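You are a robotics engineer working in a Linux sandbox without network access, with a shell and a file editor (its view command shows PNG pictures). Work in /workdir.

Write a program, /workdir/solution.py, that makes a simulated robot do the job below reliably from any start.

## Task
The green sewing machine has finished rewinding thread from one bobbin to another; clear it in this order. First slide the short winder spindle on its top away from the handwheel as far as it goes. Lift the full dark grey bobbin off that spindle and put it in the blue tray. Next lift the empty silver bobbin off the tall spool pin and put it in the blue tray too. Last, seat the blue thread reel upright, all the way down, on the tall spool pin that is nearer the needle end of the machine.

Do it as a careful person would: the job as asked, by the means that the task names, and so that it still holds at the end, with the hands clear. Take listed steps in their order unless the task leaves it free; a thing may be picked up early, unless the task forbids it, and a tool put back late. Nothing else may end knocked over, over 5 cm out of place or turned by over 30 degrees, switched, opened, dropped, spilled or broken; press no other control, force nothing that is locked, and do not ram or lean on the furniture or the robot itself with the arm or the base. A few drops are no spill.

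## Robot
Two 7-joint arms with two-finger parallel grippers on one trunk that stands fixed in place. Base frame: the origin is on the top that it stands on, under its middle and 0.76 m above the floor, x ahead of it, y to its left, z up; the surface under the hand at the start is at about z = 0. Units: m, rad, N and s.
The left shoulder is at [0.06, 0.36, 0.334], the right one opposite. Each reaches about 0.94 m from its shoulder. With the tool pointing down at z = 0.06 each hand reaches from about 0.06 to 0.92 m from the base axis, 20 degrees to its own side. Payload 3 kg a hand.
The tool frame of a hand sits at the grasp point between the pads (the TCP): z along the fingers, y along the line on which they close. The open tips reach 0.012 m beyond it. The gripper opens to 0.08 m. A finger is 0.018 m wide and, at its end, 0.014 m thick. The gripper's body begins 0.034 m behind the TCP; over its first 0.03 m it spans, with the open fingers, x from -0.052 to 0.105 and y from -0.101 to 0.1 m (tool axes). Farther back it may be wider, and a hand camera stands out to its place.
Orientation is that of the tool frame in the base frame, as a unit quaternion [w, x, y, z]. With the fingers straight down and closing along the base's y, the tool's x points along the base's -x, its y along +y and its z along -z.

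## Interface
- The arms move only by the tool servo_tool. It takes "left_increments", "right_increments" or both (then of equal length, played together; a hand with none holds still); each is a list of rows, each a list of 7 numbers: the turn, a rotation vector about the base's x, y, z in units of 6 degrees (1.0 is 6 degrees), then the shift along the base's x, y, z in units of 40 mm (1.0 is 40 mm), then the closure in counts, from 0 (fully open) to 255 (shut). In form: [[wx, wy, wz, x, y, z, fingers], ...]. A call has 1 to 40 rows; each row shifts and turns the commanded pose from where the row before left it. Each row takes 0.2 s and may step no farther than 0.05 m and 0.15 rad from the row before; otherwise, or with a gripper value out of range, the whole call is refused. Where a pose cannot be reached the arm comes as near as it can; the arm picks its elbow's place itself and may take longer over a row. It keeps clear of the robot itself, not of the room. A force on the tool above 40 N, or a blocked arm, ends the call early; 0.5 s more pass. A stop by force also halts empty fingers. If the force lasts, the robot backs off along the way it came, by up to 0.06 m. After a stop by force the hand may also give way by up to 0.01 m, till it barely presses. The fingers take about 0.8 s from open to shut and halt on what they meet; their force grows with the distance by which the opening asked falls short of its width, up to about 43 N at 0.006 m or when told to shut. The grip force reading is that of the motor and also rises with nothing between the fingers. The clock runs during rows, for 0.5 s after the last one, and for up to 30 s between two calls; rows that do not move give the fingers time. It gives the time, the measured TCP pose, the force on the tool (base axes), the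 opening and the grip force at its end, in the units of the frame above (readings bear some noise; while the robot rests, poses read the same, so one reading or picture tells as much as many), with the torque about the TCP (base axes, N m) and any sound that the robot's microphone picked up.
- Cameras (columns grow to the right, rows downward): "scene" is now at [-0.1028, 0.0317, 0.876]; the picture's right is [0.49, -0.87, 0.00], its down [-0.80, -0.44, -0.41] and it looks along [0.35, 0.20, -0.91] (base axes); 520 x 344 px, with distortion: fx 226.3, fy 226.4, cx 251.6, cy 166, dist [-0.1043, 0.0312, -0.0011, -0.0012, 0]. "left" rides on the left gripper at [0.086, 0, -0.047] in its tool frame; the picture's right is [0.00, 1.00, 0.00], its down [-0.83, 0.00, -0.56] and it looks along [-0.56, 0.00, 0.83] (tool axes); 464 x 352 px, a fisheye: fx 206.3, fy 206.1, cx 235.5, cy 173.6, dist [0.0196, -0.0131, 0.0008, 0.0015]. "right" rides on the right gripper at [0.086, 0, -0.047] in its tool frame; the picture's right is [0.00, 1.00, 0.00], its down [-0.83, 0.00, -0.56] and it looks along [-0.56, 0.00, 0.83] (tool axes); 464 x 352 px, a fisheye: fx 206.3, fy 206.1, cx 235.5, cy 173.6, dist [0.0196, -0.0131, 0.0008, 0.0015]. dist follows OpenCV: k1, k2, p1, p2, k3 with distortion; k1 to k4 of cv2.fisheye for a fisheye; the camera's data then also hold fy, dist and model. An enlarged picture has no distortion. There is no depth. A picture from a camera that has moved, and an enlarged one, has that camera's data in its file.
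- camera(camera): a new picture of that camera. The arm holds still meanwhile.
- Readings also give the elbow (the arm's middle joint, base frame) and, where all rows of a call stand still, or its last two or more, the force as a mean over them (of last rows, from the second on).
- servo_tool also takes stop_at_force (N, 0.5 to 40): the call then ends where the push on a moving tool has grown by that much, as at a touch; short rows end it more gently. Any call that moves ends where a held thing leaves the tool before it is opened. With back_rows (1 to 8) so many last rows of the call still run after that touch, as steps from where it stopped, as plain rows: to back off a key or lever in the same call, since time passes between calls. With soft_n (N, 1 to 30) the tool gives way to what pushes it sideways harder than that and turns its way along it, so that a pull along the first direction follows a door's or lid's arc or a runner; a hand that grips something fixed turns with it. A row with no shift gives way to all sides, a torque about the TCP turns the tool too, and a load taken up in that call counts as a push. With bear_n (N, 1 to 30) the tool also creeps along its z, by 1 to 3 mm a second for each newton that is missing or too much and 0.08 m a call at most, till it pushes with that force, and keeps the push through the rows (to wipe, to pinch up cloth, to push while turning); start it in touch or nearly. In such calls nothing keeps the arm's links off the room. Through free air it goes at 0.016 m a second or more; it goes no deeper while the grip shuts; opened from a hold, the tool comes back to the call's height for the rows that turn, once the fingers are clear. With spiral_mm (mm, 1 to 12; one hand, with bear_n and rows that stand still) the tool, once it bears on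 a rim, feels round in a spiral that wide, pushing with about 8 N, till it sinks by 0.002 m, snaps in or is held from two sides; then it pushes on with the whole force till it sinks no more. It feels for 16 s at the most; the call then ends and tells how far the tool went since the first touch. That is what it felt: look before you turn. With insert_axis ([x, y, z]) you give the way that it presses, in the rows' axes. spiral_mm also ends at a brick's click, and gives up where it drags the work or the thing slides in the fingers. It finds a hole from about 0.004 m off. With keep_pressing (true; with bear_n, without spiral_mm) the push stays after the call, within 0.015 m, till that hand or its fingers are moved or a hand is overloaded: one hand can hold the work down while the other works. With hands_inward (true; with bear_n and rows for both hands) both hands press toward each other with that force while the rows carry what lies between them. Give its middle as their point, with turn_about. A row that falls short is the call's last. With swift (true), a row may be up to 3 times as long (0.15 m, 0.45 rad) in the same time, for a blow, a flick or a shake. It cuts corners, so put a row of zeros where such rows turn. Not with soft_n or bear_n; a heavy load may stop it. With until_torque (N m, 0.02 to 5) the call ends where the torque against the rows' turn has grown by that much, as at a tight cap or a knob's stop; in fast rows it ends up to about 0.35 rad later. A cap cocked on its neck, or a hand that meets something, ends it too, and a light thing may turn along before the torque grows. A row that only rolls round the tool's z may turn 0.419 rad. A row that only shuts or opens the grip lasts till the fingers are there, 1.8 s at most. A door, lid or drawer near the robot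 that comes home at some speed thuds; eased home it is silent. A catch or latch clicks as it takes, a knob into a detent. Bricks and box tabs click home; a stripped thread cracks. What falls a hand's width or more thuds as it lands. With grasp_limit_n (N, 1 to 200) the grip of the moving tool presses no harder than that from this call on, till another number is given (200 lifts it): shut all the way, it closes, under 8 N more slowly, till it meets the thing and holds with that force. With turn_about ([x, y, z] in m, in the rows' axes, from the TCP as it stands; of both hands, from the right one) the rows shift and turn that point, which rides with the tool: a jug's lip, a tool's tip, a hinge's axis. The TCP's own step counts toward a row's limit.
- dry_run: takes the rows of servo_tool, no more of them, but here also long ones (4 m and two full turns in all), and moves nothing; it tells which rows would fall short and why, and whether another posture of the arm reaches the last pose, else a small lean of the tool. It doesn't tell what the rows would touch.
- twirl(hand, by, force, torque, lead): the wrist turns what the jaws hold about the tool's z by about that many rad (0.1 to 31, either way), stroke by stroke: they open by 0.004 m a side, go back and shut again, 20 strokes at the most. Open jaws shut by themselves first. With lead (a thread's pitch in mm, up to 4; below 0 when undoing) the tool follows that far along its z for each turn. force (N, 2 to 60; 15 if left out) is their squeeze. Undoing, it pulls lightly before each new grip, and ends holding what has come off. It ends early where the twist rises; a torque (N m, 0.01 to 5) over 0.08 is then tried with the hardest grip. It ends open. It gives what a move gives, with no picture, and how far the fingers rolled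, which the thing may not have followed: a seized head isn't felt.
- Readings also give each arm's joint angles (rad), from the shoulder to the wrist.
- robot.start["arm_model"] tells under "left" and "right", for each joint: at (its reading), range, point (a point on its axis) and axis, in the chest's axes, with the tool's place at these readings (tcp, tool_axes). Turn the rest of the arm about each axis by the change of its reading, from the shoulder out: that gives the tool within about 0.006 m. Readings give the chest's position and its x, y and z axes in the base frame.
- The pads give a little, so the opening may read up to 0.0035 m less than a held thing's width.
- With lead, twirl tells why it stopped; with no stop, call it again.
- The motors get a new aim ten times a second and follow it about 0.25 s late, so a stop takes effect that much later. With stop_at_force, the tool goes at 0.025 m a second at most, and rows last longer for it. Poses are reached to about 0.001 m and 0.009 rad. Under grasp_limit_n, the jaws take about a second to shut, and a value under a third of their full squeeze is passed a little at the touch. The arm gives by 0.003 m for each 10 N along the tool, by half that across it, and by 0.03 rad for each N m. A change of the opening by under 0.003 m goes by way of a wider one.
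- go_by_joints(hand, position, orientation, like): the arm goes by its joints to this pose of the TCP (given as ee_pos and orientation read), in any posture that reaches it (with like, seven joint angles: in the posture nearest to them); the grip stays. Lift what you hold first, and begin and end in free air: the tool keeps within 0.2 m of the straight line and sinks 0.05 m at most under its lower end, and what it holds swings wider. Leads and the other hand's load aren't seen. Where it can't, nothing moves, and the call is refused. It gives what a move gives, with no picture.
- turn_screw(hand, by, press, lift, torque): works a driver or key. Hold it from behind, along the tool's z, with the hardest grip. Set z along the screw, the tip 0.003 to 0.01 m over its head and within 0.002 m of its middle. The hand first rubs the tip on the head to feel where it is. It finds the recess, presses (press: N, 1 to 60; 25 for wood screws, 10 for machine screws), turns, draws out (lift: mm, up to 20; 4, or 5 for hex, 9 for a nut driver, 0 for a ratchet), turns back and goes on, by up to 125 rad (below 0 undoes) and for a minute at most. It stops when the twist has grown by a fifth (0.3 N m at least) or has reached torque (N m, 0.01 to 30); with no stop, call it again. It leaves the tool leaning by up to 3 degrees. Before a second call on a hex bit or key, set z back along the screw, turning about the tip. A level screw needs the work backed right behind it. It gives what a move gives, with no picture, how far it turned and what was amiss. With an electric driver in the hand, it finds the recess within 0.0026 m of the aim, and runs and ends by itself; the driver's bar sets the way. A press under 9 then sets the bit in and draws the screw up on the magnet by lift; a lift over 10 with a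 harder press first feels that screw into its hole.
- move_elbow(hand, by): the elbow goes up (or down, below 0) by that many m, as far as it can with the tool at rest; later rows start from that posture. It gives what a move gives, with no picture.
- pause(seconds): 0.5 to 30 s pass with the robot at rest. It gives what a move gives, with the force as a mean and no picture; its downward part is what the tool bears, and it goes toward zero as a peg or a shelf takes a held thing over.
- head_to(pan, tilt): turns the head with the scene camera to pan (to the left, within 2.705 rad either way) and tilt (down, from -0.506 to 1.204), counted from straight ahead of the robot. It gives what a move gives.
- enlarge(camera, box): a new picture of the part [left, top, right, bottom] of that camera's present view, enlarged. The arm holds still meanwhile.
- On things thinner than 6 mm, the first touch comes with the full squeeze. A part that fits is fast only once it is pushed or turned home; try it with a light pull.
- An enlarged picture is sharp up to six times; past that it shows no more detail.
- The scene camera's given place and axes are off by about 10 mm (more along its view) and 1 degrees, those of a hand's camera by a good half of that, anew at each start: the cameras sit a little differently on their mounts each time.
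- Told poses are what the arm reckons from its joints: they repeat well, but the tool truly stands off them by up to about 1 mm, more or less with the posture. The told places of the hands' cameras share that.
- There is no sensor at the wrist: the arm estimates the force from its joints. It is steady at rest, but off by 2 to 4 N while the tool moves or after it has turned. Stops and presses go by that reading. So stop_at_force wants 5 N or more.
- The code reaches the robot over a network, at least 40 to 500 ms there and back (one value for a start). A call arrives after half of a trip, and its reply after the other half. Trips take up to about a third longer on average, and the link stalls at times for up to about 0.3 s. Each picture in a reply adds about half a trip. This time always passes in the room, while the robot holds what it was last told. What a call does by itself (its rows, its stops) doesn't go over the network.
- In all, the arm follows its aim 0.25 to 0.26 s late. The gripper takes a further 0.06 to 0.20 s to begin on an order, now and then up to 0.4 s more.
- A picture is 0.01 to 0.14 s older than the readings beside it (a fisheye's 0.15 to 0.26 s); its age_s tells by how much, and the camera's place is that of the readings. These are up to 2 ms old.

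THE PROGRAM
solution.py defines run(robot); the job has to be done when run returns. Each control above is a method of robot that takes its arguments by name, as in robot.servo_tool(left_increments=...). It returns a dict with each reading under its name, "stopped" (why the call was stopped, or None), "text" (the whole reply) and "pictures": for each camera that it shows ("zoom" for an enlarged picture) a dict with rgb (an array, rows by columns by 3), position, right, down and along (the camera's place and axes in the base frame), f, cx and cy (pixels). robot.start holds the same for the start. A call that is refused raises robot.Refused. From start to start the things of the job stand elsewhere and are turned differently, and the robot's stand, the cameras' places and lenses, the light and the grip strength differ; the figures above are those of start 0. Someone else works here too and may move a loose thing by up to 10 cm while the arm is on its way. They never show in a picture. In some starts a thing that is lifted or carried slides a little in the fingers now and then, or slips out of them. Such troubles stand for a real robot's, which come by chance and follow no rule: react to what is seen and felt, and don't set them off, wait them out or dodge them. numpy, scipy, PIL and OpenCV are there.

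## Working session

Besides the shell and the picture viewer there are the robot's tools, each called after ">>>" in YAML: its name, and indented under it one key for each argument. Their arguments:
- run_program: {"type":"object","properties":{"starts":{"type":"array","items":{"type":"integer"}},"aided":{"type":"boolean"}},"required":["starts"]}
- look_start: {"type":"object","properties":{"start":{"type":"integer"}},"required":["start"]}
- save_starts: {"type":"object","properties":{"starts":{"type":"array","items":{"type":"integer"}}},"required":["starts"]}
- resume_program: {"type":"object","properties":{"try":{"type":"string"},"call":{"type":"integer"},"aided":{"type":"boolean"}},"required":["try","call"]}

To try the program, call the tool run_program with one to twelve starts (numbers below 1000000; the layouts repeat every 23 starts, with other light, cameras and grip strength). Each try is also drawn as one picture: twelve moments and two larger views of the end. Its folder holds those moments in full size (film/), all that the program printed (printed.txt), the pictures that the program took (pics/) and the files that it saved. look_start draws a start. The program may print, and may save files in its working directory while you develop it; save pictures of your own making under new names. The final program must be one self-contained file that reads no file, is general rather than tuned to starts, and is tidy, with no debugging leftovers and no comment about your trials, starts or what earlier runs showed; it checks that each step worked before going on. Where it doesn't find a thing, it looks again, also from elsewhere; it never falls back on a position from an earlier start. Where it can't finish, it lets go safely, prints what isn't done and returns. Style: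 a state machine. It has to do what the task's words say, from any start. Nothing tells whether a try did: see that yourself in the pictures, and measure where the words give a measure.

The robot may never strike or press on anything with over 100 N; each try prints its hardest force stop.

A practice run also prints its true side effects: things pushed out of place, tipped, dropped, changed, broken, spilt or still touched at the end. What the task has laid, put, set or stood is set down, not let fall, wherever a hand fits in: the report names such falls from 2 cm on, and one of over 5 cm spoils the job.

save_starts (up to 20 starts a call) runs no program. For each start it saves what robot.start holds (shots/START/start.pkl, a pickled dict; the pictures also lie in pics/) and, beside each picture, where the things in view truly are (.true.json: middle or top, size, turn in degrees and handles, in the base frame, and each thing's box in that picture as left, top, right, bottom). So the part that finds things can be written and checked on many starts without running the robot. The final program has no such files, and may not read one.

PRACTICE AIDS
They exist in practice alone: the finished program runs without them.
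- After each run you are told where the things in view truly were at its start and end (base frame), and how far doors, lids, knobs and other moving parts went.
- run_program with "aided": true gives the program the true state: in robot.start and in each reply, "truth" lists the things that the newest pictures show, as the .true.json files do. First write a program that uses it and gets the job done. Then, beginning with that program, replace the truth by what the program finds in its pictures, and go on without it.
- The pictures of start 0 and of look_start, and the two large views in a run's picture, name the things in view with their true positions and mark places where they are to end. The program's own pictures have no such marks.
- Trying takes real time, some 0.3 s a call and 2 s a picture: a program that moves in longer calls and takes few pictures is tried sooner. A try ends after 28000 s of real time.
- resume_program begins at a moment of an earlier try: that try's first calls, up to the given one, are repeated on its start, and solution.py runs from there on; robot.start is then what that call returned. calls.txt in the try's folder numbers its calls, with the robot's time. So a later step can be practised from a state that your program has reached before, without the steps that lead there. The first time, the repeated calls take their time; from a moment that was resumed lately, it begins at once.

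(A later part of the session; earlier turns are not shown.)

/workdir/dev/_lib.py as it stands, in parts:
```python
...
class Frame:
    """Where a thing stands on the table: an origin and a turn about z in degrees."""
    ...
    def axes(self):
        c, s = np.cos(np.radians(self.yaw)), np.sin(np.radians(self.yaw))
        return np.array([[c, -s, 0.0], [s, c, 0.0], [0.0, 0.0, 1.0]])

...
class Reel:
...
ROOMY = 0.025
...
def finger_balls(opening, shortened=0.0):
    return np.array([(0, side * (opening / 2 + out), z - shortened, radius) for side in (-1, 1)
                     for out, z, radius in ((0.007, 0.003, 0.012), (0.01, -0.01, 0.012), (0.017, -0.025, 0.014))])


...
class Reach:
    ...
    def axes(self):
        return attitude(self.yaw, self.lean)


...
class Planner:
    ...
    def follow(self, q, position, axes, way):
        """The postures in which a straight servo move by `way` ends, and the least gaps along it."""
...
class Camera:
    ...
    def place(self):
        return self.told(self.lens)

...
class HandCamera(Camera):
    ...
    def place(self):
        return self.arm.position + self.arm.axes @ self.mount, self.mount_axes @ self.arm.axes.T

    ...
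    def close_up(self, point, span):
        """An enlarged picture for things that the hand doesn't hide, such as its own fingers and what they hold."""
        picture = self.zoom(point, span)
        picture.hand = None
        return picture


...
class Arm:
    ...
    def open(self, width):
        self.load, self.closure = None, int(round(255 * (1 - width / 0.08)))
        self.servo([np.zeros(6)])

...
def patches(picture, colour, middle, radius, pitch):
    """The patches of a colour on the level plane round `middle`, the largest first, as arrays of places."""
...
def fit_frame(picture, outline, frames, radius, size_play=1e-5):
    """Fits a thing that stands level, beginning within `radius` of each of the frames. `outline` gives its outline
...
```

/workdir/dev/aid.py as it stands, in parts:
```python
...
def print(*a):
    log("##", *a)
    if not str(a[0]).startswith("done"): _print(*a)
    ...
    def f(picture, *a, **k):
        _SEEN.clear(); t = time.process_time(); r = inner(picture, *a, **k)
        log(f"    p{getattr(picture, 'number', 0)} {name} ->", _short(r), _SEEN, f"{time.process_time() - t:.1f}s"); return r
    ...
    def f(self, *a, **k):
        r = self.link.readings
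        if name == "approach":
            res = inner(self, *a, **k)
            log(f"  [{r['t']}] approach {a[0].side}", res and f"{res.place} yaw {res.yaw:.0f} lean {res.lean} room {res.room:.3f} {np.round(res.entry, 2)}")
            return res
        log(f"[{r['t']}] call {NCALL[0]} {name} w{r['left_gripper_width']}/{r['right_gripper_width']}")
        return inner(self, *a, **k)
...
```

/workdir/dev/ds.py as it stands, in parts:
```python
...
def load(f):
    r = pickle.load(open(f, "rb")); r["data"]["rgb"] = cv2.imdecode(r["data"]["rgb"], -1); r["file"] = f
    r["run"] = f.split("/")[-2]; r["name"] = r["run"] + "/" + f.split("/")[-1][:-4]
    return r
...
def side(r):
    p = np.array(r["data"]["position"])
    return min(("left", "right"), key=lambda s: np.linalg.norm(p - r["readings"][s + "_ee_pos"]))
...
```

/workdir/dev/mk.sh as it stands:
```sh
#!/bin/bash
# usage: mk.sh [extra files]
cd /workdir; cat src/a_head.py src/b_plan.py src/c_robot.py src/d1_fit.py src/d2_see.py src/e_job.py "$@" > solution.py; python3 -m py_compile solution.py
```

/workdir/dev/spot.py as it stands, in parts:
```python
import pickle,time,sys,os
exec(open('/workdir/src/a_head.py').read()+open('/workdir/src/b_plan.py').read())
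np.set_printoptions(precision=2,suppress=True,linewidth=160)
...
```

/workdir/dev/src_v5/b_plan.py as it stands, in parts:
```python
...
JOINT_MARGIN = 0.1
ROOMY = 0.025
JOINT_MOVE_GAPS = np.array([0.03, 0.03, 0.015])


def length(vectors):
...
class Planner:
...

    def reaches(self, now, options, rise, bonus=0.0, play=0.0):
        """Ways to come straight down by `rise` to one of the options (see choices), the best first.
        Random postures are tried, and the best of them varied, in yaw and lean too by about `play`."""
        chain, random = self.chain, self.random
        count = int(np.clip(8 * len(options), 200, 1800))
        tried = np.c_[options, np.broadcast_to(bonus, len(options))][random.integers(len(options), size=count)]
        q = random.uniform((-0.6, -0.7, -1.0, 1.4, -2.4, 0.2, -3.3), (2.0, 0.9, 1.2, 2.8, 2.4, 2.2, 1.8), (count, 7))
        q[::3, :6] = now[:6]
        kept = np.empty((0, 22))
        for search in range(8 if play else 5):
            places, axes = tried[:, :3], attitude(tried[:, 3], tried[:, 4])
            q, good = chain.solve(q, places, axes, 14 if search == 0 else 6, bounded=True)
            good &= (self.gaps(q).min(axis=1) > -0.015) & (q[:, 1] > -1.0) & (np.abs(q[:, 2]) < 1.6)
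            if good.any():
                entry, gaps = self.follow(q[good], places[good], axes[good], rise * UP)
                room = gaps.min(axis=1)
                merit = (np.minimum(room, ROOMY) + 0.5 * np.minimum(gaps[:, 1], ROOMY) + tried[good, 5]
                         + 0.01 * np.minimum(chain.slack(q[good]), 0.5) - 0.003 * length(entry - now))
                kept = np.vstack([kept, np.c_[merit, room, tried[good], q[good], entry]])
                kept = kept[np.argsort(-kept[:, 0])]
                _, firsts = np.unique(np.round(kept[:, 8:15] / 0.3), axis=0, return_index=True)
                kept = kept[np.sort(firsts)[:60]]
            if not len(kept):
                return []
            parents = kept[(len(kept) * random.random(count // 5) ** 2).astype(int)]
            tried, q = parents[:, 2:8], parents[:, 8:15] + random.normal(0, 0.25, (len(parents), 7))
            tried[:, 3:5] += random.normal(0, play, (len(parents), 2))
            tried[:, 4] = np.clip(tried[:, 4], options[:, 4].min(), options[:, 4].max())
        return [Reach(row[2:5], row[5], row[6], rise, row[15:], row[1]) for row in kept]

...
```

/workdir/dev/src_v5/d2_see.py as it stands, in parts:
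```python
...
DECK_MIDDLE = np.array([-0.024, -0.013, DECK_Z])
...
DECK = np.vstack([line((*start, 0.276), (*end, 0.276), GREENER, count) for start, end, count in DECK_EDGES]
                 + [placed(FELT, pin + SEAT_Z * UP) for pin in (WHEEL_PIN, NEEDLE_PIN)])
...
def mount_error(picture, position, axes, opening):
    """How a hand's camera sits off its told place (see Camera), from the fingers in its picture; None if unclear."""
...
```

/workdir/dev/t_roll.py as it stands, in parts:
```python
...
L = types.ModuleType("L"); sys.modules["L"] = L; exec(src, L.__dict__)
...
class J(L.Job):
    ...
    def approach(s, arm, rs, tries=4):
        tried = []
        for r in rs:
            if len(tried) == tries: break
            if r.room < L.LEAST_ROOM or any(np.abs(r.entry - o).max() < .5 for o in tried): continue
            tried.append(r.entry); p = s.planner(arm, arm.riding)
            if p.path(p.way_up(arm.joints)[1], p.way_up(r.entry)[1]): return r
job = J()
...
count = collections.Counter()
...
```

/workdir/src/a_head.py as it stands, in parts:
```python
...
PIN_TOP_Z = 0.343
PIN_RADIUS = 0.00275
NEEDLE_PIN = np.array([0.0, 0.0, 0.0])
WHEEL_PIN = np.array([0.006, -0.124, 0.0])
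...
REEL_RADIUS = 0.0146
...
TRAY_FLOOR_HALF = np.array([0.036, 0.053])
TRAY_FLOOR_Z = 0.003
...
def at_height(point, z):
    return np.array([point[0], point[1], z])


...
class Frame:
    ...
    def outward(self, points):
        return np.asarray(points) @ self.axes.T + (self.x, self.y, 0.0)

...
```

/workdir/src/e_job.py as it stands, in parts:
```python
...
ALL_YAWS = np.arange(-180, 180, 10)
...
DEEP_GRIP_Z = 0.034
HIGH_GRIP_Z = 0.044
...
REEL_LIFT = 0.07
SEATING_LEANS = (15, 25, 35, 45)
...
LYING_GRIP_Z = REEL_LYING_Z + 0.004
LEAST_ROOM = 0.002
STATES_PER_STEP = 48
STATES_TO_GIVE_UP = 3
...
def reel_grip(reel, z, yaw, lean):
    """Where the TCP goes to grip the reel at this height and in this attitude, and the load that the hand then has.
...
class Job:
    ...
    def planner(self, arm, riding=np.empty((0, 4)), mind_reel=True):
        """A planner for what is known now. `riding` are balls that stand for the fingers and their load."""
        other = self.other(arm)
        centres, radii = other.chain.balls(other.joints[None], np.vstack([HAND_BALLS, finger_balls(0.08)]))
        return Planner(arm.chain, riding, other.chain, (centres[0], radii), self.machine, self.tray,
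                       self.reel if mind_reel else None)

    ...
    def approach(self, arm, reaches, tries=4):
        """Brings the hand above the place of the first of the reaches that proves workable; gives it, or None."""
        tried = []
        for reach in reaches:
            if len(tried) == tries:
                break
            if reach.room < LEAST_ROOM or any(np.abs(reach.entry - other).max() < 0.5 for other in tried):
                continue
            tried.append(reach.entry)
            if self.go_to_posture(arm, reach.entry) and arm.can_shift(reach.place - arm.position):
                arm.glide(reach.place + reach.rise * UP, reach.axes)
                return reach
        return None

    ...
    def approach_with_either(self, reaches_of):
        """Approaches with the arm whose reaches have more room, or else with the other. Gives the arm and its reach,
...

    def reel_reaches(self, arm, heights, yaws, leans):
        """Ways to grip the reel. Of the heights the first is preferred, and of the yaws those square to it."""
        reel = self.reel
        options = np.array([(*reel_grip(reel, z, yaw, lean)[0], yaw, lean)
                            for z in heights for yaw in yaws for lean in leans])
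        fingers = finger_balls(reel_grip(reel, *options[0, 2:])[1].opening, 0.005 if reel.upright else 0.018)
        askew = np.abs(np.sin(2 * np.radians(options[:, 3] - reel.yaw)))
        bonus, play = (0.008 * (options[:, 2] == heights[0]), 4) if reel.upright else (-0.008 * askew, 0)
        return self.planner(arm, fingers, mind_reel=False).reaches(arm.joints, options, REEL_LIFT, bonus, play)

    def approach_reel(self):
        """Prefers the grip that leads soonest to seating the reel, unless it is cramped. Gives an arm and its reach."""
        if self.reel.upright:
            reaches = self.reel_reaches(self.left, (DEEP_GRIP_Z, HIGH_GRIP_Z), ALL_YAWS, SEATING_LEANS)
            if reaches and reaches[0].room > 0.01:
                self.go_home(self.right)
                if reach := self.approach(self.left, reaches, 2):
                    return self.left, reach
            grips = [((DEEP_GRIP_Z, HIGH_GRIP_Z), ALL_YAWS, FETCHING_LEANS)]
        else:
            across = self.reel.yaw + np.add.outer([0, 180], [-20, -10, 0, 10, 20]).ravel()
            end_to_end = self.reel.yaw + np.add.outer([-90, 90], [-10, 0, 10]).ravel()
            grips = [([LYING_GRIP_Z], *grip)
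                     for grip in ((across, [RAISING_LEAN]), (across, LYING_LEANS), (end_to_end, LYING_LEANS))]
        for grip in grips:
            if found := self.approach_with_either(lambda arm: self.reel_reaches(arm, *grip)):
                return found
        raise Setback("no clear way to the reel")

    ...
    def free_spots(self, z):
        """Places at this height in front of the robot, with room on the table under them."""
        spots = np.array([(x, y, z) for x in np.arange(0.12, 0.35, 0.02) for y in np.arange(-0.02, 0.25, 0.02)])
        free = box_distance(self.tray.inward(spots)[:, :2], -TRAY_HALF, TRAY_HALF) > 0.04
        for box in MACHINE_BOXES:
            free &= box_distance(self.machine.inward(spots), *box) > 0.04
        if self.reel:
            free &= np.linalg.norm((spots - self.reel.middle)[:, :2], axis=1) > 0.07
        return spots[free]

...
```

View /workdir/view/m.png

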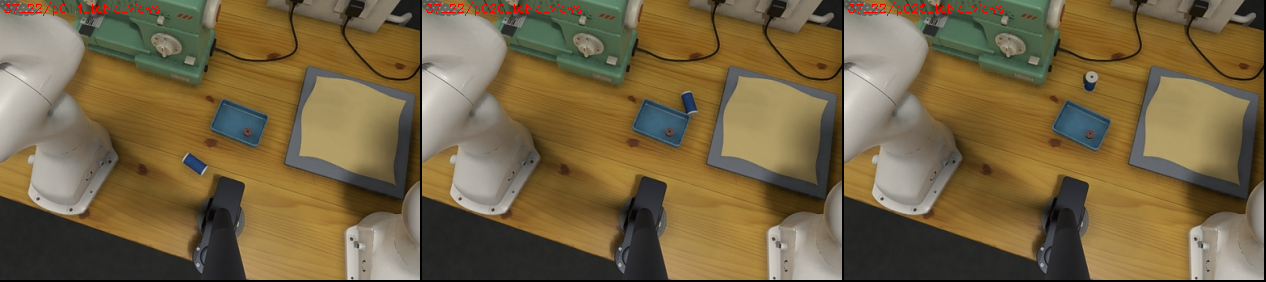

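```bash
cd /workdir; sed -i 's/-TRAY_HALF, TRAY_HALF) > 0.04$/-TRAY_HALF, TRAY_HALF) > 0.055/' src/e_job.py; grep -n "TRAY_HALF) >" src/e_job.py
cat > dev/t_strip.py <<'E'
import sys; sys.argv = ["x", "src", "0", "0"]
exec(open("dev/t_roll.py").read())
cases = [((.39,.402),(.211,.265),18), ((.39,.352),(.234,.269),43), ((.39,.352),(.054,.059),22), ((.39,.352),(.003,.224),44), ((.39,.402),(.223,.263),136), ((.34,.402),(.221,.155),35), ((.39,.352),(.278,.103),24),((.39,.302),(.126,.273),64),((.34,.402),(.107,.046),44)]
for pin, p, yaw in cases:
    job.machine, job.tray = L.Frame(*pin, 0), L.Frame(pin[0] - .16, pin[1] - .332, -5)
    job.reel = L.Reel(np.r_[p, .0135], L.Frame(0, 0, yaw).axes[:, 0]); out = []
    across = yaw + np.add.outer([0, 180], [-20, -10, 0, 10, 20]).ravel(); ends = yaw + np.add.outer([-90, 90], [-10, 0, 10]).ravel()
    for name, yaws, leans in (("raise", across, [-20]), ("across", across, L.LYING_LEANS), ("ends", ends, L.LYING_LEANS)):
        for arm in (job.left, job.right):
            rs = job.reel_reaches(arm, [L.LYING_GRIP_Z], yaws, leans)
            if rs:
                r = rs[0]; pl = job.planner(arm, L.finger_balls(L.reel_grip(job.reel, r.place[2], r.yaw, r.lean)[1].opening, .018), False)
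                _, g = pl.follow(r.entry[None], r.place + r.rise * L.UP, r.axes, -r.rise * L.UP)
                out.append(f"{name} {arm.side[0]} y{r.yaw:.0f} l{r.lean:.0f} {np.round(g[0]*1000).astype(int)}")
    print(pin, p, yaw, " | ".join(out), flush=True)
E
OPENBLAS_NUM_THREADS=1 python3 dev/t_strip.py
```

```text
528:        free = box_distance(self.tray.inward(spots)[:, :2], -TRAY_HALF, TRAY_HALF) > 0.055
Counter()
(0.39, 0.402) (0.211, 0.265) 18 across l y188 l0 [-1000 -1000 -1000] | across r y18 l0 [21 21 -9] | ends r y118 l0 [ 21 -15  -9]
(0.39, 0.352) (0.234, 0.269) 43 raise l y63 l-20 [ 19 -17   2] | raise r y23 l-20 [ 19  33 -11] | across l y243 l50 [ 3 -7 -7] | across r y23 l-15 [20 27 -4] | ends r y123 l0 [ 21 -15   5]
(0.39, 0.352) (0.054, 0.059) 22 raise l y212 l-20 [19 34 -4] | raise r y202 l-20 [19 17 -2] | across l y22 l42 [13 34  0] | across r y22 l42 [13 34  0] | ends r y112 l50 [  3  74 -14]
(0.39, 0.352) (0.003, 0.224) 44 raise r y64 l-20 [ 19 142  16] | across l y234 l42 [ 13 148  14] | across r y64 l0 [ 21 143  -3] | ends l y-46 l50 [  3 104 -12] | ends r y-46 l50 [  3 104   0]
(0.39, 0.402) (0.223, 0.263) 136 across r y336 l0 [ 21   9 -15] | ends l y236 l50 [  3   6 -16] | ends r y226 l50 [  3  21 -10]
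(0.34, 0.402) (0.221, 0.155) 35 raise l y35 l-20 [19 -2  3] | raise r y35 l-20 [19 -2 44] | across l y215 l30 [17 -4 -2] | across r y35 l0 [21  0 63] | ends l y-55 l50 [ 3 -7 92] | ends r y-65 l30 [17 -4 81]
(0.39, 0.352) (0.278, 0.103) 24 raise l y24 l-20 [19 -2  1] | raise r y24 l-20 [19 -2 27] | across l y24 l0 [ 21 -10  14] | across r y24 l0 [ 21   0 101] | ends l y-76 l30 [17 -2 85] | ends r y104 l-15 [20  1 99]
(0.39, 0.302) (0.126, 0.273) 64 raise l y74 l-20 [ 19  78 -12] | raise r y74 l-20 [ 19  78 -12] | across l y244 l50 [  3  95 -23]
(0.34, 0.402) (0.107, 0.046) 44 raise l y224 l-20 [-1000 -1000 -1000] | raise r y224 l-20 [19 -2 17] | across l y224 l-15 [-1000 -1000 -1000] | across r y54 l30 [17 -4 -4] | ends l y-36 l42 [13 -5 -2] | ends r y-36 l42 [13 -5 -2]
```

```bash
cd /workdir; python3 - <<'E'
p='/workdir/src/e_job.py'; s=open(p).read()
def rep(a,b):
    global s
    assert s.count(a)==1,a
    s=s.replace(a,b)
rep("LEAST_ROOM = 0.002\n","")
rep("if reach.room < LEAST_ROOM or any(np.abs(reach.entry - other).max() < 0.5 for other in tried):","if any(np.abs(reach.entry - other).max() < 0.5 for other in tried):")
rep("def reel_reaches(self, arm, heights, yaws, leans):","def reel_reaches(self, arm, heights, yaws, leans, least_room):")
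rep("""        return self.planner(arm, fingers, mind_reel=False).reaches(arm.joints, options, REEL_LIFT, bonus, play)
""","""        planner = self.planner(arm, fingers, mind_reel=False)
        return planner.reaches(arm.joints, options, REEL_LIFT, bonus, play, least_room)
""")
rep("""            reaches = self.reel_reaches(self.left, (DEEP_GRIP_Z, HIGH_GRIP_Z), ALL_YAWS, SEATING_LEANS)
            if reaches and reaches[0].room > 0.01:
""","""            if reaches := self.reel_reaches(self.left, (DEEP_GRIP_Z, HIGH_GRIP_Z), ALL_YAWS, SEATING_LEANS, 0.01):
""")
rep("""        for grip in grips:
            if found := self.approach_with_either(lambda arm: self.reel_reaches(arm, *grip)):
                return found
""","""        for least_room in (LEAST_ROOM, SNUG_ROOM):
            for grip in grips:
                if found := self.approach_with_either(lambda arm: self.reel_reaches(arm, *grip, least_room)):
                    return found
""")
open(p,'w').write(s)
p='/workdir/src/b_plan.py'; s=open(p).read()
rep("ROOMY = 0.025\n","""ROOMY = 0.025
LEAST_ROOM = 0.002
SNUG_ROOM = -0.004  # within what the balls and boxes stand out from the real shapes
""")
rep("def reaches(self, now, options, rise, bonus=0.0, play=0.0):","def reaches(self, now, options, rise, bonus=0.0, play=0.0, least_room=LEAST_ROOM):")
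rep("row[15:], row[1]) for row in kept]","row[15:], row[1]) for row in kept if row[1] >= least_room]")
open(p,'w').write(s)
E
sed -i 's/if r.room < L.LEAST_ROOM or any/if any/' dev/t_roll.py
export OPENBLAS_NUM_THREADS=1
(timeout 560 python3 dev/t_roll.py src 0 35 > dev/o0 2>&1 &  timeout 560 python3 dev/t_roll.py src 35 70 > dev/o1 2>&1; wait); cat dev/o0 dev/o1 | grep -E "FAIL|Counter| -0\.00[0-9] [0-9]+s| 0\.00[01] [0-9]+s"
```

```text
0 [0.34, 0.402] [0.274 0.166] [-0.066 -0.236] 7 FAIL  8s
2 [0.34, 0.402] [0.167 0.297] [-0.173 -0.105] 17 FAIL  2s
10 [0.34, 0.402] [0.24  0.168] [-0.1   -0.234] 139 ends left 49 -15 -0.002 4s
12 [0.39, 0.302] [0.274 0.248] [-0.116 -0.054] 71 ends right -9 -15 -0.002 3s
26 [0.34, 0.402] [0.304 0.16 ] [-0.036 -0.242] 153 FAIL  8s
30 [0.39, 0.302] [0.126 0.273] [-0.264 -0.029] 64 FAIL  6s
Counter({'raise': 21, 'across': 6, 'FAIL': 4, 'ends': 4})
35 [0.39, 0.302] [0.279 0.199] [-0.111 -0.103] 90 FAIL  2s
42 [0.39, 0.302] [0.274 0.146] [-0.116 -0.156] 81 FAIL  3s
53 [0.34, 0.402] [0.082 0.033] [-0.258 -0.369] 169 across right 329 30 -0.003 4s
63 [0.39, 0.302] [0.275 0.144] [-0.115 -0.158] 87 FAIL  5s
67 [0.39, 0.402] [0.223 0.263] [-0.167 -0.139] 136 ends right 36 0 -0.002 6s
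Counter({'raise': 22, 'across': 7, 'FAIL': 3, 'ends': 3})
```

```bash
cd /workdir; dev/mk.sh; awk 'length>120{print FILENAME": "FNR": "length": "$0}' src/*.py; python3 - <<'E'
import ast,re,collections
s=open('/workdir/solution.py').read(); t=ast.parse(s)
names=set()
for n in ast.walk(t):
    if isinstance(n,(ast.FunctionDef,ast.ClassDef)): names.add(n.name)
    if isinstance(n,ast.Name) and isinstance(n.ctx,ast.Store): names.add(n.id)
    if isinstance(n,ast.Attribute) and isinstance(n.ctx,ast.Store): names.add(n.attr)
    if isinstance(n,ast.arg): names.add(n.arg)
    if isinstance(n,(ast.Import,ast.ImportFrom)): names.update((a.asname or a.name) for a in n.names)
print([n for n in names if len(re.findall(r'\b'+n+r'\b',s))<2], len(s.splitlines()))
E
python3 -m pyflakes solution.py 2>&1 | head
```

```text
src/d2_see.py: 70: 122:     frame, seen = fit_frame(picture, lambda eye: DECK, [Frame(*f.outward(-DECK_MIDDLE)[:2], f.yaw) for f in turned], 0.04)
src/d2_see.py: 177: 121:     blues = [patch.mean(axis=0) for patch in patches(picture, thread_blue, at_height(middle, REEL_RADIUS), radius, 0.002)
src/e_job.py: 48: 123:         clearance = np.minimum((TRAY_FLOOR_HALF - np.abs(points)).min(axis=-1), taken.query(points)[0] - 0.002).min(axis=1)
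src/e_job.py: 52: 122:         options.append((*tray.outward((*spots[best], TRAY_FLOOR_Z + load.depth)), tray.yaw + yaw, load.lean, bonus[best]))
src/e_job.py: 228: 123:                 error = mount_error(camera.close_up(arm.position, opening / 2 + 0.03), arm.position, arm.axes, arm.opening)
src/e_job.py: 550: 123:         spots = [at_height(reach.place, arm.load.depth) for reach in good if reach.room > min(good[0].room, ROOMY) - 0.003]
['PIN_RADIUS'] 1678
python3.13: No module named pyflakes
```

```bash
cd /workdir; python3 - <<'E'
def edit(p,*pairs):
    s=open(p).read()
    for a,b in pairs:
        assert s.count(a)==1,a
        s=s.replace(a,b)
    open(p,'w').write(s)
edit('src/a_head.py',("PIN_RADIUS = 0.00275\n",""))
edit('src/d2_see.py',
("""    frame, seen = fit_frame(picture, lambda eye: DECK, [Frame(*f.outward(-DECK_MIDDLE)[:2], f.yaw) for f in turned], 0.04)
""","""    guesses = [Frame(*frame.outward(-DECK_MIDDLE)[:2], frame.yaw) for frame in turned]
    frame, seen = fit_frame(picture, lambda eye: DECK, guesses, 0.04)
"""),
("""    blues = [patch.mean(axis=0) for patch in patches(picture, thread_blue, at_height(middle, REEL_RADIUS), radius, 0.002)
             if 40 < len(patch) < 700]
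""","""    threads = patches(picture, thread_blue, at_height(middle, REEL_RADIUS), radius, 0.002)
    blues = [patch.mean(axis=0) for patch in threads if 40 < len(patch) < 700]
"""))
edit('src/e_job.py',
("""        clearance = np.minimum((TRAY_FLOOR_HALF - np.abs(points)).min(axis=-1), taken.query(points)[0] - 0.002).min(axis=1)
""","""        from_walls = (TRAY_FLOOR_HALF - np.abs(points)).min(axis=-1)
        clearance = np.minimum(from_walls, taken.query(points)[0] - 0.002).min(axis=1)
"""),
("""        options.append((*tray.outward((*spots[best], TRAY_FLOOR_Z + load.depth)), tray.yaw + yaw, load.lean, bonus[best]))
""","""        place = tray.outward((*spots[best], TRAY_FLOOR_Z + load.depth))
        options.append((*place, tray.yaw + yaw, load.lean, bonus[best]))
"""),
("""                error = mount_error(camera.close_up(arm.position, opening / 2 + 0.03), arm.position, arm.axes, arm.opening)
""","""                picture = camera.close_up(arm.position, opening / 2 + 0.03)
                error = mount_error(picture, arm.position, arm.axes, arm.opening)
"""),
("""        spots = [at_height(reach.place, arm.load.depth) for reach in good if reach.room > min(good[0].room, ROOMY) - 0.003]
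""","""        enough = min(good[0].room, ROOMY) - 0.003
        spots = [at_height(reach.place, arm.load.depth) for reach in good if reach.room > enough]
"""))
E
dev/mk.sh dev/aid.py && cp -r src dev/src_v6; awk 'length>120' src/*.py
```

```text
(no output)
```

>>> run_program:
  starts: [68,101,202,303,404,505,606,707]

```text
start 68: the program ran to its end; ended at 252 s after 143 calls; force stops 0; side effects: none; picture: runs/038_start68/film.png
truly, at the start (base frame, m): bobbin middle [0.362, 0.179, 0.287], turned 0.0 degrees; blue bobbin tray top [0.23, 0.02, 0.003], turned 85.0 degrees; empty bobbin middle [0.39, 0.352, 0.285], turned 0.0 degrees; thread reel middle [0.137, 0.172, 0.028], turned -7.0 degrees; green sewing machine left spool pin top [0.39, 0.352, 0.279], turned -90.0 degrees; green sewing machine carry grip middle [0.368, 0.288, 0.28], turned to -0.0 degrees (shut 0.0, open 90.0); green sewing machine tension dial middle [0.315, 0.383, 0.228], turned to 60.0 degrees (shut 0.0, open 180.0); green sewing machine handwheel middle [0.37, 0.137, 0.218], turned to -0.0 degrees (shut 0.0, open 360.0); green sewing machine stitch length slider middle [0.314, 0.229, 0.223], slid to 0.022 (shut 0.0, open 0.033); green sewing machine presser foot lever middle [0.433, 0.442, 0.151], turned to 70.0 degrees (shut 0.0, open 70.0); green sewing machine middle [0.367, 0.336, 0.172], turned -90.0 degrees
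truly, at the end (base frame, m): bobbin middle [0.248, 0.0, 0.01], turned 85.0 degrees; blue bobbin tray top [0.23, 0.02, 0.003], turned 85.0 degrees; empty bobbin middle [0.226, 0.037, 0.01], turned 165.0 degrees; thread reel middle [0.39, 0.352, 0.307], turned 85.0 degrees; green sewing machine left spool pin top [0.39, 0.352, 0.279], turned -90.0 degrees; green sewing machine presser foot lever middle [0.433, 0.442, 0.151], turned to 69.8 degrees (shut 0.0, open 70.0); lid middle [0.565, 0.64, 0.069], turned -90.0 degrees; green sewing machine tension dial middle [0.316, 0.383, 0.228], turned to 60.0 degrees (shut 0.0, open 180.0); green sewing machine carry grip middle [0.368, 0.287, 0.28], turned to -0.0 degrees (shut 0.0, open 90.0); thread cone middle [0.485, 0.67, 0.048], turned 0.0 degrees; button jar middle [0.565, 0.64, 0.037], turned -90.0 degrees; green sewing machine presser foot middle [0.36, 0.444, 0.111], slid to 0.007 (shut 0.0, open 0.007)
truly, parts that move: green sewing machine carry grip turns from 0 (shut) to 90 (open) degrees: -0 at the start, -0 to -0 on the way, -0 at the end; green sewing machine tension dial turns from 0 (shut) to 180 (open) degrees: 60 at the start, 60 to 60 on the way, 60 at the end; green sewing machine handwheel turns from 0 (shut) to 360 (open) degrees: -0 at the start, -0 to -0 on the way, 0 at the end; green sewing machine stitch length slider slides from 0 (shut) to 33 (open) mm: 22 at the start, 22 to 22 on the way, 22 at the end; green sewing machine presser foot lever turns from 0 (shut) to 70 (open) degrees: 70 at the start, 69.8 to 70 on the way, 69.8 at the end; green sewing machine presser foot slides from 0 (shut) to 7 (open) mm: 7 at the start, 7 to 7 on the way, 7 at the end; green sewing machine stitch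 dial turns from 0 (shut) to 250 (open) degrees: 0 at the start, 0 to 0 on the way, 0 at the end; green sewing machine reverse lever slides from 0 (shut) to 12 (open) mm: -0 at the start, -0 to -0 on the way, -0 at the end

start 101: the program ran to its end; ended at 325 s after 174 calls; force stops 0; side effects: none; picture: runs/038_start101/film.png
truly, at the start (base frame, m): bobbin middle [0.362, 0.279, 0.287], turned 0.0 degrees; blue bobbin tray top [0.23, 0.12, 0.003], turned 85.0 degrees; empty bobbin middle [0.39, 0.452, 0.285], turned 0.0 degrees; thread reel middle [0.044, 0.129, 0.028], turned -27.0 degrees; green sewing machine left spool pin top [0.39, 0.452, 0.279], turned -90.0 degrees; green sewing machine carry grip middle [0.368, 0.388, 0.28], turned to -0.0 degrees (shut 0.0, open 90.0); green sewing machine stitch length slider middle [0.314, 0.329, 0.223], slid to 0.022 (shut 0.0, open 0.033); green sewing machine tension dial middle [0.315, 0.483, 0.228], turned to 60.0 degrees (shut 0.0, open 180.0); green sewing machine run button middle [0.318, 0.483, 0.203], slid to -0.0 (shut 0.0, open 0.003); green sewing machine handwheel middle [0.37, 0.237, 0.218], turned to -0.0 degrees (shut 0.0, open 360.0); green sewing machine middle [0.367, 0.436, 0.172], turned -90.0 degrees; green sewing machine stitch dial middle [0.31, 0.324, 0.135], turned to 0.0 degrees (shut 0.0, open 250.0)
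truly, at the end (base frame, m): bobbin middle [0.247, 0.101, 0.01], turned 48.0 degrees; blue bobbin tray top [0.232, 0.12, 0.003], turned 85.0 degrees; empty bobbin middle [0.23, 0.138, 0.01], turned -10.0 degrees; thread reel middle [0.39, 0.452, 0.307], turned -47.0 degrees; green sewing machine left spool pin top [0.39, 0.452, 0.279], turned -90.0 degrees; green sewing machine carry grip middle [0.368, 0.388, 0.28], turned to -0.0 degrees (shut 0.0, open 90.0); green sewing machine presser foot lever middle [0.433, 0.542, 0.151], turned to 69.9 degrees (shut 0.0, open 70.0); green sewing machine tension dial middle [0.315, 0.483, 0.228], turned to 60.0 degrees (shut 0.0, open 180.0); lid middle [0.565, 0.74, 0.069], turned -90.0 degrees; green sewing machine middle [0.367, 0.436, 0.172], turned -90.0 degrees
truly, parts that move: green sewing machine carry grip turns from 0 (shut) to 90 (open) degrees: -0 at the start, -0 to -0 on the way, -0 at the end; green sewing machine stitch length slider slides from 0 (shut) to 33 (open) mm: 22 at the start, 22 to 22 on the way, 22 at the end; green sewing machine tension dial turns from 0 (shut) to 180 (open) degrees: 60 at the start, 60 to 60 on the way, 60 at the end; green sewing machine run button slides from 0 (shut) to 3 (open) mm: -0 at the start, -0 to -0 on the way, -0 at the end; green sewing machine handwheel turns from 0 (shut) to 360 (open) degrees: -0 at the start, -0 to -0 on the way, 0 at the end; green sewing machine stitch dial turns from 0 (shut) to 250 (open) degrees: 0 at the start, 0 to 0 on the way, 0 at the end; green sewing machine reverse lever slides from 0 (shut) to 12 (open) mm: -0 at the start, -0 to -0 on the way, -0 at the end; green sewing machine bobbin cover slides from 0 (shut) to 27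 (open) mm: 0 at the start, 0 to 0 on the way, 0 at the end

start 202: the program ran to its end; ended at 246 s after 167 calls; force stops 0; side effects: none; picture: runs/038_start202/film.png
truly, at the start (base frame, m): bobbin middle [0.362, 0.229, 0.287], turned 0.0 degrees; blue bobbin tray top [0.23, 0.07, 0.003], turned 85.0 degrees; empty bobbin middle [0.39, 0.402, 0.285], turned 0.0 degrees; thread reel middle [0.066, 0.202, 0.028], turned -108.0 degrees; green sewing machine left spool pin top [0.39, 0.402, 0.279], turned -90.0 degrees; green sewing machine take-up lever middle [0.315, 0.508, 0.246], slid to 0.0 (shut 0.0, open 0.04); green sewing machine carry grip middle [0.368, 0.338, 0.28], turned to -0.0 degrees (shut 0.0, open 90.0); green sewing machine tension dial middle [0.315, 0.433, 0.228], turned to 60.0 degrees (shut 0.0, open 180.0); green sewing machine handwheel middle [0.37, 0.187, 0.218], turned to -0.0 degrees (shut 0.0, open 360.0); green sewing machine stitch length slider middle [0.314, 0.279, 0.223], slid to 0.022 (shut 0.0, open 0.033); green sewing machine presser foot lever middle [0.433, 0.492, 0.151], turned to 70.0 degrees (shut 0.0, open 70.0); green sewing machine middle [0.367, 0.386, 0.172], turned -90.0 degrees; green sewing machine presser foot middle [0.36, 0.494, 0.111], slid to 0.007 (shut 0.0, open 0.007); green sewing machine plug middle [0.578, 0.02, 0.1], turned -90.0 degrees
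truly, at the end (base frame, m): bobbin middle [0.246, 0.053, 0.01], turned 88.0 degrees; blue bobbin tray top [0.23, 0.07, 0.003], turned 85.0 degrees; empty bobbin middle [0.213, 0.091, 0.01], turned -143.0 degrees; thread reel middle [0.39, 0.403, 0.307], turned -23.0 degrees; green sewing machine left spool pin top [0.39, 0.402, 0.279], turned -90.0 degrees; green sewing machine presser foot lever middle [0.433, 0.492, 0.151], turned to 69.9 degrees (shut 0.0, open 70.0); green sewing machine carry grip middle [0.368, 0.338, 0.28], turned to -0.0 degrees (shut 0.0, open 90.0); green sewing machine tension dial middle [0.315, 0.433, 0.228], turned to 60.0 degrees (shut 0.0, open 180.0); lid middle [0.565, 0.69, 0.069], turned -90.0 degrees; green sewing machine presser foot middle [0.36, 0.494, 0.111], slid to 0.007 (shut 0.0, open 0.007); button jar middle [0.565, 0.69, 0.037], turned -90.0 degrees; thread cone middle [0.485, 0.72, 0.048], turned 0.0 degrees; green sewing machine winder shaft middle [0.362, 0.24, 0.283], turned to 9.0 degrees (shut 0.0, open 360.0); green sewing machine middle [0.367, 0.386, 0.172], turned -90.0 degrees
truly, parts that move: green sewing machine take-up lever slides from 0 (shut) to 40 (open) mm: 0 at the start, 0 to 0.2 on the way, 0.2 at the end; green sewing machine carry grip turns from 0 (shut) to 90 (open) degrees: -0 at the start, -0 to -0 on the way, -0 at the end; green sewing machine tension dial turns from 0 (shut) to 180 (open) degrees: 60 at the start, 60 to 60 on the way, 60 at the end; green sewing machine handwheel turns from 0 (shut) to 360 (open) degrees: -0 at the start, -0 to -0 on the way, -0 at the end; green sewing machine stitch length slider slides from 0 (shut) to 33 (open) mm: 22 at the start, 22 to 22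 on the way, 22 at the end; green sewing machine presser foot lever turns from 0 (shut) to 70 (open) degrees: 70 at the start, 69.9 to 70 on the way, 69.9 at the end; green sewing machine presser foot slides from 0 (shut) to 7 (open) mm: 7 at the start, 7 to 7 on the way, 7 at the end; green sewing machine stitch dial turns from 0 (shut) to 250 (open) degrees: 0 at the start, 0 to 0 on the way, 0 at the end
take_reel: the thread reel is no longer between the fingers

start 303: the program ran to its end; ended at 1678 s after 1249 calls; force stops 2, the hardest at 40 N; side effects: bobbin bare tipped; picture: runs/038_start303/film.png
truly, at the start (base frame, m): bobbin middle [0.362, 0.179, 0.287], turned 0.0 degrees; blue bobbin tray top [0.23, 0.02, 0.003], turned 85.0 degrees; empty bobbin middle [0.39, 0.352, 0.285], turned 0.0 degrees; thread reel middle [0.356, 0.073, 0.028], turned -147.0 degrees; green sewing machine left spool pin top [0.39, 0.352, 0.279], turned -90.0 degrees; green sewing machine carry grip middle [0.368, 0.288, 0.28], turned to -0.0 degrees (shut 0.0, open 90.0); green sewing machine tension dial middle [0.315, 0.383, 0.228], turned to 60.0 degrees (shut 0.0, open 180.0); green sewing machine run button middle [0.318, 0.383, 0.203], slid to -0.0 (shut 0.0, open 0.003); green sewing machine handwheel middle [0.37, 0.137, 0.218], turned to -0.0 degrees (shut 0.0, open 360.0); green sewing machine stitch length slider middle [0.314, 0.229, 0.223], slid to 0.022 (shut 0.0, open 0.033); green sewing machine middle [0.367, 0.336, 0.172], turned -90.0 degrees
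truly, at the end (base frame, m): 
truly, parts that move: green sewing machine carry grip turns from 0 (shut) to 90 (open) degrees: -0 at the start, -0 to -0 on the way, -0 at the end; green sewing machine tension dial turns from 0 (shut) to 180 (open) degrees: 60 at the start, 60 to 60 on the way, 60 at the end; green sewing machine run button slides from 0 (shut) to 3 (open) mm: -0 at the start, -0 to -0 on the way, -0 at the end; green sewing machine handwheel turns from 0 (shut) to 360 (open) degrees: -0 at the start, -0 to -0 on the way, 0 at the end; green sewing machine stitch length slider slides from 0 (shut) to 33 (open) mm: 22 at the start, 22 to 22 on the way, 22 at the end; green sewing machine presser foot slides from 0 (shut) to 7 (open) mm: 7 at the start, 7 to 7 on the way, 7 at the end; green sewing machine stitch dial turns from 0 (shut) to 250 (open) degrees: 0 at the start, 0 to 0 on the way, 0 at the end; green sewing machine reverse lever slides from 0 (shut) to 12 (open) mm: -0 at the start, -0 to -0 on the way, -0 at the end
stow_bobbin: the empty bobbin is no longer between the fingers
retrieve_bobbin: the right hand met something on its way
retrieve_bobbin: the right hand met something on its way
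retrieve_bobbin: the empty bobbin is not gripped where it was seen
retrieve_bobbin: the empty bobbin is not gripped where it was seen
retrieve_bobbin: the empty bobbin is not gripped where it was seen
retrieve_bobbin: the empty bobbin is not gripped where it was seen
retrieve_bobbin: no clear way to the empty bobbin
retrieve_bobbin: no clear way to the empty bobbin
not done: put the empty bobbin in the tray
not done: seat the thread reel on its spool pin

start 404: the program ran to its end; ended at 253 s after 156 calls; force stops 0; side effects: none; picture: runs/038_start404/film.png
truly, at the start (base frame, m): bobbin middle [0.362, 0.179, 0.287], turned 0.0 degrees; blue bobbin tray top [0.23, 0.02, 0.003], turned 85.0 degrees; empty bobbin middle [0.39, 0.352, 0.285], turned 0.0 degrees; thread reel middle [0.108, 0.072, 0.028], turned 113.0 degrees; green sewing machine left spool pin top [0.39, 0.352, 0.279], turned -90.0 degrees; green sewing machine carry grip middle [0.368, 0.288, 0.28], turned to -0.0 degrees (shut 0.0, open 90.0); green sewing machine tension dial middle [0.315, 0.383, 0.228], turned to 60.0 degrees (shut 0.0, open 180.0); green sewing machine handwheel middle [0.37, 0.137, 0.218], turned to -0.0 degrees (shut 0.0, open 360.0); green sewing machine stitch length slider middle [0.314, 0.229, 0.223], slid to 0.022 (shut 0.0, open 0.033)
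truly, at the end (base frame, m): bobbin middle [0.247, -0.001, 0.01], turned 85.0 degrees; blue bobbin tray top [0.23, 0.02, 0.003], turned 85.0 degrees; empty bobbin middle [0.233, 0.034, 0.01], turned -24.0 degrees; thread reel middle [0.389, 0.352, 0.307], turned 69.0 degrees; green sewing machine left spool pin top [0.39, 0.352, 0.279], turned -90.0 degrees; green sewing machine presser foot lever middle [0.433, 0.442, 0.151], turned to 69.8 degrees (shut 0.0, open 70.0); lid middle [0.565, 0.64, 0.069], turned -90.0 degrees; green sewing machine tension dial middle [0.316, 0.383, 0.228], turned to 60.0 degrees (shut 0.0, open 180.0); green sewing machine carry grip middle [0.368, 0.288, 0.28], turned to -0.0 degrees (shut 0.0, open 90.0); thread cone middle [0.485, 0.67, 0.048], turned 0.0 degrees; button jar middle [0.565, 0.64, 0.037], turned -90.0 degrees; green sewing machine presser foot middle [0.36, 0.444, 0.111], slid to 0.007 (shut 0.0, open 0.007)
truly, parts that move: green sewing machine carry grip turns from 0 (shut) to 90 (open) degrees: -0 at the start, -0 to -0 on the way, -0 at the end; green sewing machine tension dial turns from 0 (shut) to 180 (open) degrees: 60 at the start, 60 to 60 on the way, 60 at the end; green sewing machine handwheel turns from 0 (shut) to 360 (open) degrees: -0 at the start, -0 to -0 on the way, -0 at the end; green sewing machine stitch length slider slides from 0 (shut) to 33 (open) mm: 22 at the start, 22 to 22 on the way, 22 at the end; green sewing machine presser foot slides from 0 (shut) to 7 (open) mm: 7 at the start, 7 to 7 on the way, 7 at the end; green sewing machine stitch dial turns from 0 (shut) to 250 (open) degrees: 0 at the start, 0 to 0 on the way, 0 at the end; green sewing machine reverse lever slides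 from 0 (shut) to 12 (open) mm: -0 at the start, -0 to -0 on the way, -0 at the end; green sewing machine bobbin cover slides from 0 (shut) to 27 (open) mm: 0 at the start, 0 to 0 on the way, 0 at the end

start 505: the program ran to its end; ended at 244 s after 138 calls; force stops 0; side effects: none; picture: runs/038_start505/film.png
truly, at the start (base frame, m): green sewing machine bobbin winder middle [0.362, 0.179, 0.278], slid to 0.011 (shut 0.0, open 0.011); bobbin middle [0.362, 0.179, 0.287], turned 0.0 degrees; blue bobbin tray top [0.23, 0.02, 0.003], turned 85.0 degrees; empty bobbin middle [0.39, 0.352, 0.285], turned 0.0 degrees; thread reel middle [0.137, 0.172, 0.028], turned -7.0 degrees; green sewing machine left spool pin top [0.39, 0.352, 0.279], turned -90.0 degrees; green sewing machine tension dial middle [0.315, 0.383, 0.228], turned to 60.0 degrees (shut 0.0, open 180.0); green sewing machine carry grip middle [0.368, 0.288, 0.28], turned to -0.0 degrees (shut 0.0, open 90.0); green sewing machine presser foot lever middle [0.433, 0.442, 0.151], turned to 70.0 degrees (shut 0.0, open 70.0); green sewing machine handwheel middle [0.37, 0.137, 0.218], turned to -0.0 degrees (shut 0.0, open 360.0); green sewing machine stitch length slider middle [0.314, 0.229, 0.223], slid to 0.022 (shut 0.0, open 0.033); green sewing machine middle [0.367, 0.336, 0.172], turned -90.0 degrees
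truly, at the end (base frame, m): bobbin middle [0.247, 0.002, 0.01], turned 87.0 degrees; blue bobbin tray top [0.23, 0.02, 0.003], turned 85.0 degrees; empty bobbin middle [0.225, 0.038, 0.01], turned 165.0 degrees; thread reel middle [0.39, 0.352, 0.307], turned 83.0 degrees; green sewing machine left spool pin top [0.39, 0.352, 0.279], turned -90.0 degrees; green sewing machine presser foot lever middle [0.433, 0.442, 0.151], turned to 69.8 degrees (shut 0.0, open 70.0); lid middle [0.565, 0.64, 0.069], turned -90.0 degrees; green sewing machine tension dial middle [0.316, 0.383, 0.228], turned to 60.0 degrees (shut 0.0, open 180.0); green sewing machine carry grip middle [0.368, 0.288, 0.28], turned to -0.0 degrees (shut 0.0, open 90.0); thread cone middle [0.485, 0.67, 0.048], turned 0.0 degrees; button jar middle [0.565, 0.64, 0.037], turned -90.0 degrees; green sewing machine presser foot middle [0.36, 0.444, 0.111], slid to 0.007 (shut 0.0, open 0.007)
truly, parts that move: green sewing machine bobbin winder slides from 0 (shut) to 11 (open) mm: 11 at the start, -0 to 11 on the way, -0 at the end; green sewing machine tension dial turns from 0 (shut) to 180 (open) degrees: 60 at the start, 60 to 60 on the way, 60 at the end; green sewing machine carry grip turns from 0 (shut) to 90 (open) degrees: -0 at the start, -0 to -0 on the way, -0 at the end; green sewing machine presser foot lever turns from 0 (shut) to 70 (open) degrees: 70 at the start, 69.8 to 70 on the way, 69.8 at the end; green sewing machine handwheel turns from 0 (shut) to 360 (open) degrees: -0 at the start, -0 to -0 on the way, 0 at the end; green sewing machine stitch length slider slides from 0 (shut) to 33 (open) mm: 22 at the start, 22 to 22 on the way, 22 at the end; green sewing machine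 stitch dial turns from 0 (shut) to 250 (open) degrees: 0 at the start, 0 to 0 on the way, 0 at the end; green sewing machine reverse lever slides from 0 (shut) to 12 (open) mm: -0 at the start, -0 to -0 on the way, -0 at the end

start 606: the program ran to its end; ended at 221 s after 146 calls; force stops 0; side effects: none; picture: runs/038_start606/film.png
truly, at the start (base frame, m): bobbin middle [0.362, 0.129, 0.287], turned 0.0 degrees; blue bobbin tray top [0.23, -0.03, 0.003], turned 85.0 degrees; empty bobbin middle [0.39, 0.302, 0.285], turned 0.0 degrees; thread reel middle [0.086, 0.093, 0.028], turned -35.0 degrees; green sewing machine left spool pin top [0.39, 0.302, 0.279], turned -90.0 degrees; green sewing machine handwheel middle [0.37, 0.087, 0.218], turned to -0.0 degrees (shut 0.0, open 360.0); green sewing machine carry grip middle [0.368, 0.238, 0.28], turned to -0.0 degrees (shut 0.0, open 90.0); green sewing machine tension dial middle [0.315, 0.333, 0.228], turned to 60.0 degrees (shut 0.0, open 180.0); green sewing machine stitch length slider middle [0.314, 0.179, 0.223], slid to 0.022 (shut 0.0, open 0.033); green sewing machine presser foot lever middle [0.433, 0.392, 0.151], turned to 70.0 degrees (shut 0.0, open 70.0); green sewing machine plug middle [0.578, -0.08, 0.1], turned -90.0 degrees
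truly, at the end (base frame, m): bobbin middle [0.245, -0.05, 0.01], turned 86.0 degrees; blue bobbin tray top [0.23, -0.03, 0.003], turned 85.0 degrees; empty bobbin middle [0.23, -0.013, 0.01], turned -25.0 degrees; thread reel middle [0.389, 0.302, 0.307], turned -33.0 degrees; green sewing machine left spool pin top [0.39, 0.302, 0.279], turned -90.0 degrees; lid middle [0.565, 0.59, 0.069], turned -90.0 degrees; green sewing machine presser foot lever middle [0.433, 0.392, 0.151], turned to 69.8 degrees (shut 0.0, open 70.0); thread cone middle [0.485, 0.62, 0.048], turned 0.0 degrees; button jar middle [0.565, 0.59, 0.037], turned -90.0 degrees; green sewing machine tension dial middle [0.316, 0.333, 0.228], turned to 60.0 degrees (shut 0.0, open 180.0); green sewing machine needle bar middle [0.347, 0.39, 0.131], slid to 0.0007 (shut 0.0, open 0.028); green sewing machine carry grip middle [0.368, 0.238, 0.28], turned to -0.0 degrees (shut 0.0, open 90.0); thread reel middle [0.545, 0.71, 0.028], turned 0.0 degrees
truly, parts that move: green sewing machine handwheel turns from 0 (shut) to 360 (open) degrees: -0 at the start, -0 to -0 on the way, -0 at the end; green sewing machine carry grip turns from 0 (shut) to 90 (open) degrees: -0 at the start, -0 to -0 on the way, -0 at the end; green sewing machine tension dial turns from 0 (shut) to 180 (open) degrees: 60 at the start, 60 to 60 on the way, 60 at the end; green sewing machine stitch length slider slides from 0 (shut) to 33 (open) mm: 22 at the start, 22 to 22 on the way, 22 at the end; green sewing machine presser foot lever turns from 0 (shut) to 70 (open) degrees: 70 at the start, 69.8 to 70 on the way, 69.8 at the end; green sewing machine stitch dial turns from 0 (shut) to 250 (open) degrees: 0 at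 the start, 0 to 0 on the way, 0 at the end; green sewing machine reverse lever slides from 0 (shut) to 12 (open) mm: -0 at the start, -0 to -0 on the way, -0 at the end; green sewing machine bobbin cover slides from 0 (shut) to 27 (open) mm: 0 at the start, 0 to 0 on the way, 0 at the end

start 707: the program ran to its end; ended at 255 s after 163 calls; force stops 0; side effects: none; picture: runs/038_start707/film.png
truly, at the start (base frame, m): bobbin middle [0.312, 0.229, 0.287], turned 0.0 degrees; blue bobbin tray top [0.18, 0.07, 0.003], turned 85.0 degrees; empty bobbin middle [0.34, 0.402, 0.285], turned 0.0 degrees; thread reel middle [0.061, 0.221, 0.028], turned 172.0 degrees; green sewing machine left spool pin top [0.34, 0.402, 0.279], turned -90.0 degrees; green sewing machine carry grip middle [0.318, 0.338, 0.28], turned to -0.0 degrees (shut 0.0, open 90.0); green sewing machine tension dial middle [0.265, 0.433, 0.228], turned to 60.0 degrees (shut 0.0, open 180.0); green sewing machine stitch length slider middle [0.264, 0.279, 0.223], slid to 0.022 (shut 0.0, open 0.033); green sewing machine handwheel middle [0.32, 0.187, 0.218], turned to -0.0 degrees (shut 0.0, open 360.0); green sewing machine middle [0.317, 0.386, 0.172], turned -90.0 degrees
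truly, at the end (base frame, m): bobbin middle [0.197, 0.052, 0.01], turned 75.0 degrees; blue bobbin tray top [0.18, 0.07, 0.003], turned 85.0 degrees; empty bobbin middle [0.181, 0.089, 0.01], turned 0.0 degrees; thread reel middle [0.34, 0.402, 0.307], turned -161.0 degrees; green sewing machine left spool pin top [0.34, 0.402, 0.279], turned -90.0 degrees; green sewing machine presser foot lever middle [0.383, 0.492, 0.151], turned to 69.9 degrees (shut 0.0, open 70.0); green sewing machine carry grip middle [0.318, 0.338, 0.28], turned to -0.0 degrees (shut 0.0, open 90.0); lid middle [0.515, 0.69, 0.069], turned -90.0 degrees; green sewing machine tension dial middle [0.265, 0.433, 0.228], turned to 60.0 degrees (shut 0.0, open 180.0); button jar middle [0.515, 0.69, 0.037], turned -90.0 degrees; green sewing machine presser foot middle [0.31, 0.494, 0.111], slid to 0.007 (shut 0.0, open 0.007)
truly, parts that move: green sewing machine carry grip turns from 0 (shut) to 90 (open) degrees: -0 at the start, -0 to -0 on the way, -0 at the end; green sewing machine tension dial turns from 0 (shut) to 180 (open) degrees: 60 at the start, 60 to 60 on the way, 60 at the end; green sewing machine stitch length slider slides from 0 (shut) to 33 (open) mm: 22 at the start, 22 to 22 on the way, 22 at the end; green sewing machine handwheel turns from 0 (shut) to 360 (open) degrees: -0 at the start, -0 to -0 on the way, -0 at the end; green sewing machine presser foot slides from 0 (shut) to 7 (open) mm: 7 at the start, 7 to 7 on the way, 7 at the end; green sewing machine stitch dial turns from 0 (shut) to 250 (open) degrees: 0 at the start, 0 to 0 on the way, 0 at the end; green sewing machine reverse lever slides from 0 (shut) to 12 (open) mm: -0 at the start, -0 to -0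 on the way, -0 at the end; green sewing machine bobbin cover slides from 0 (shut) to 27 (open) mm: 0 at the start, 0 to 0 on the way, 0 at the end
```

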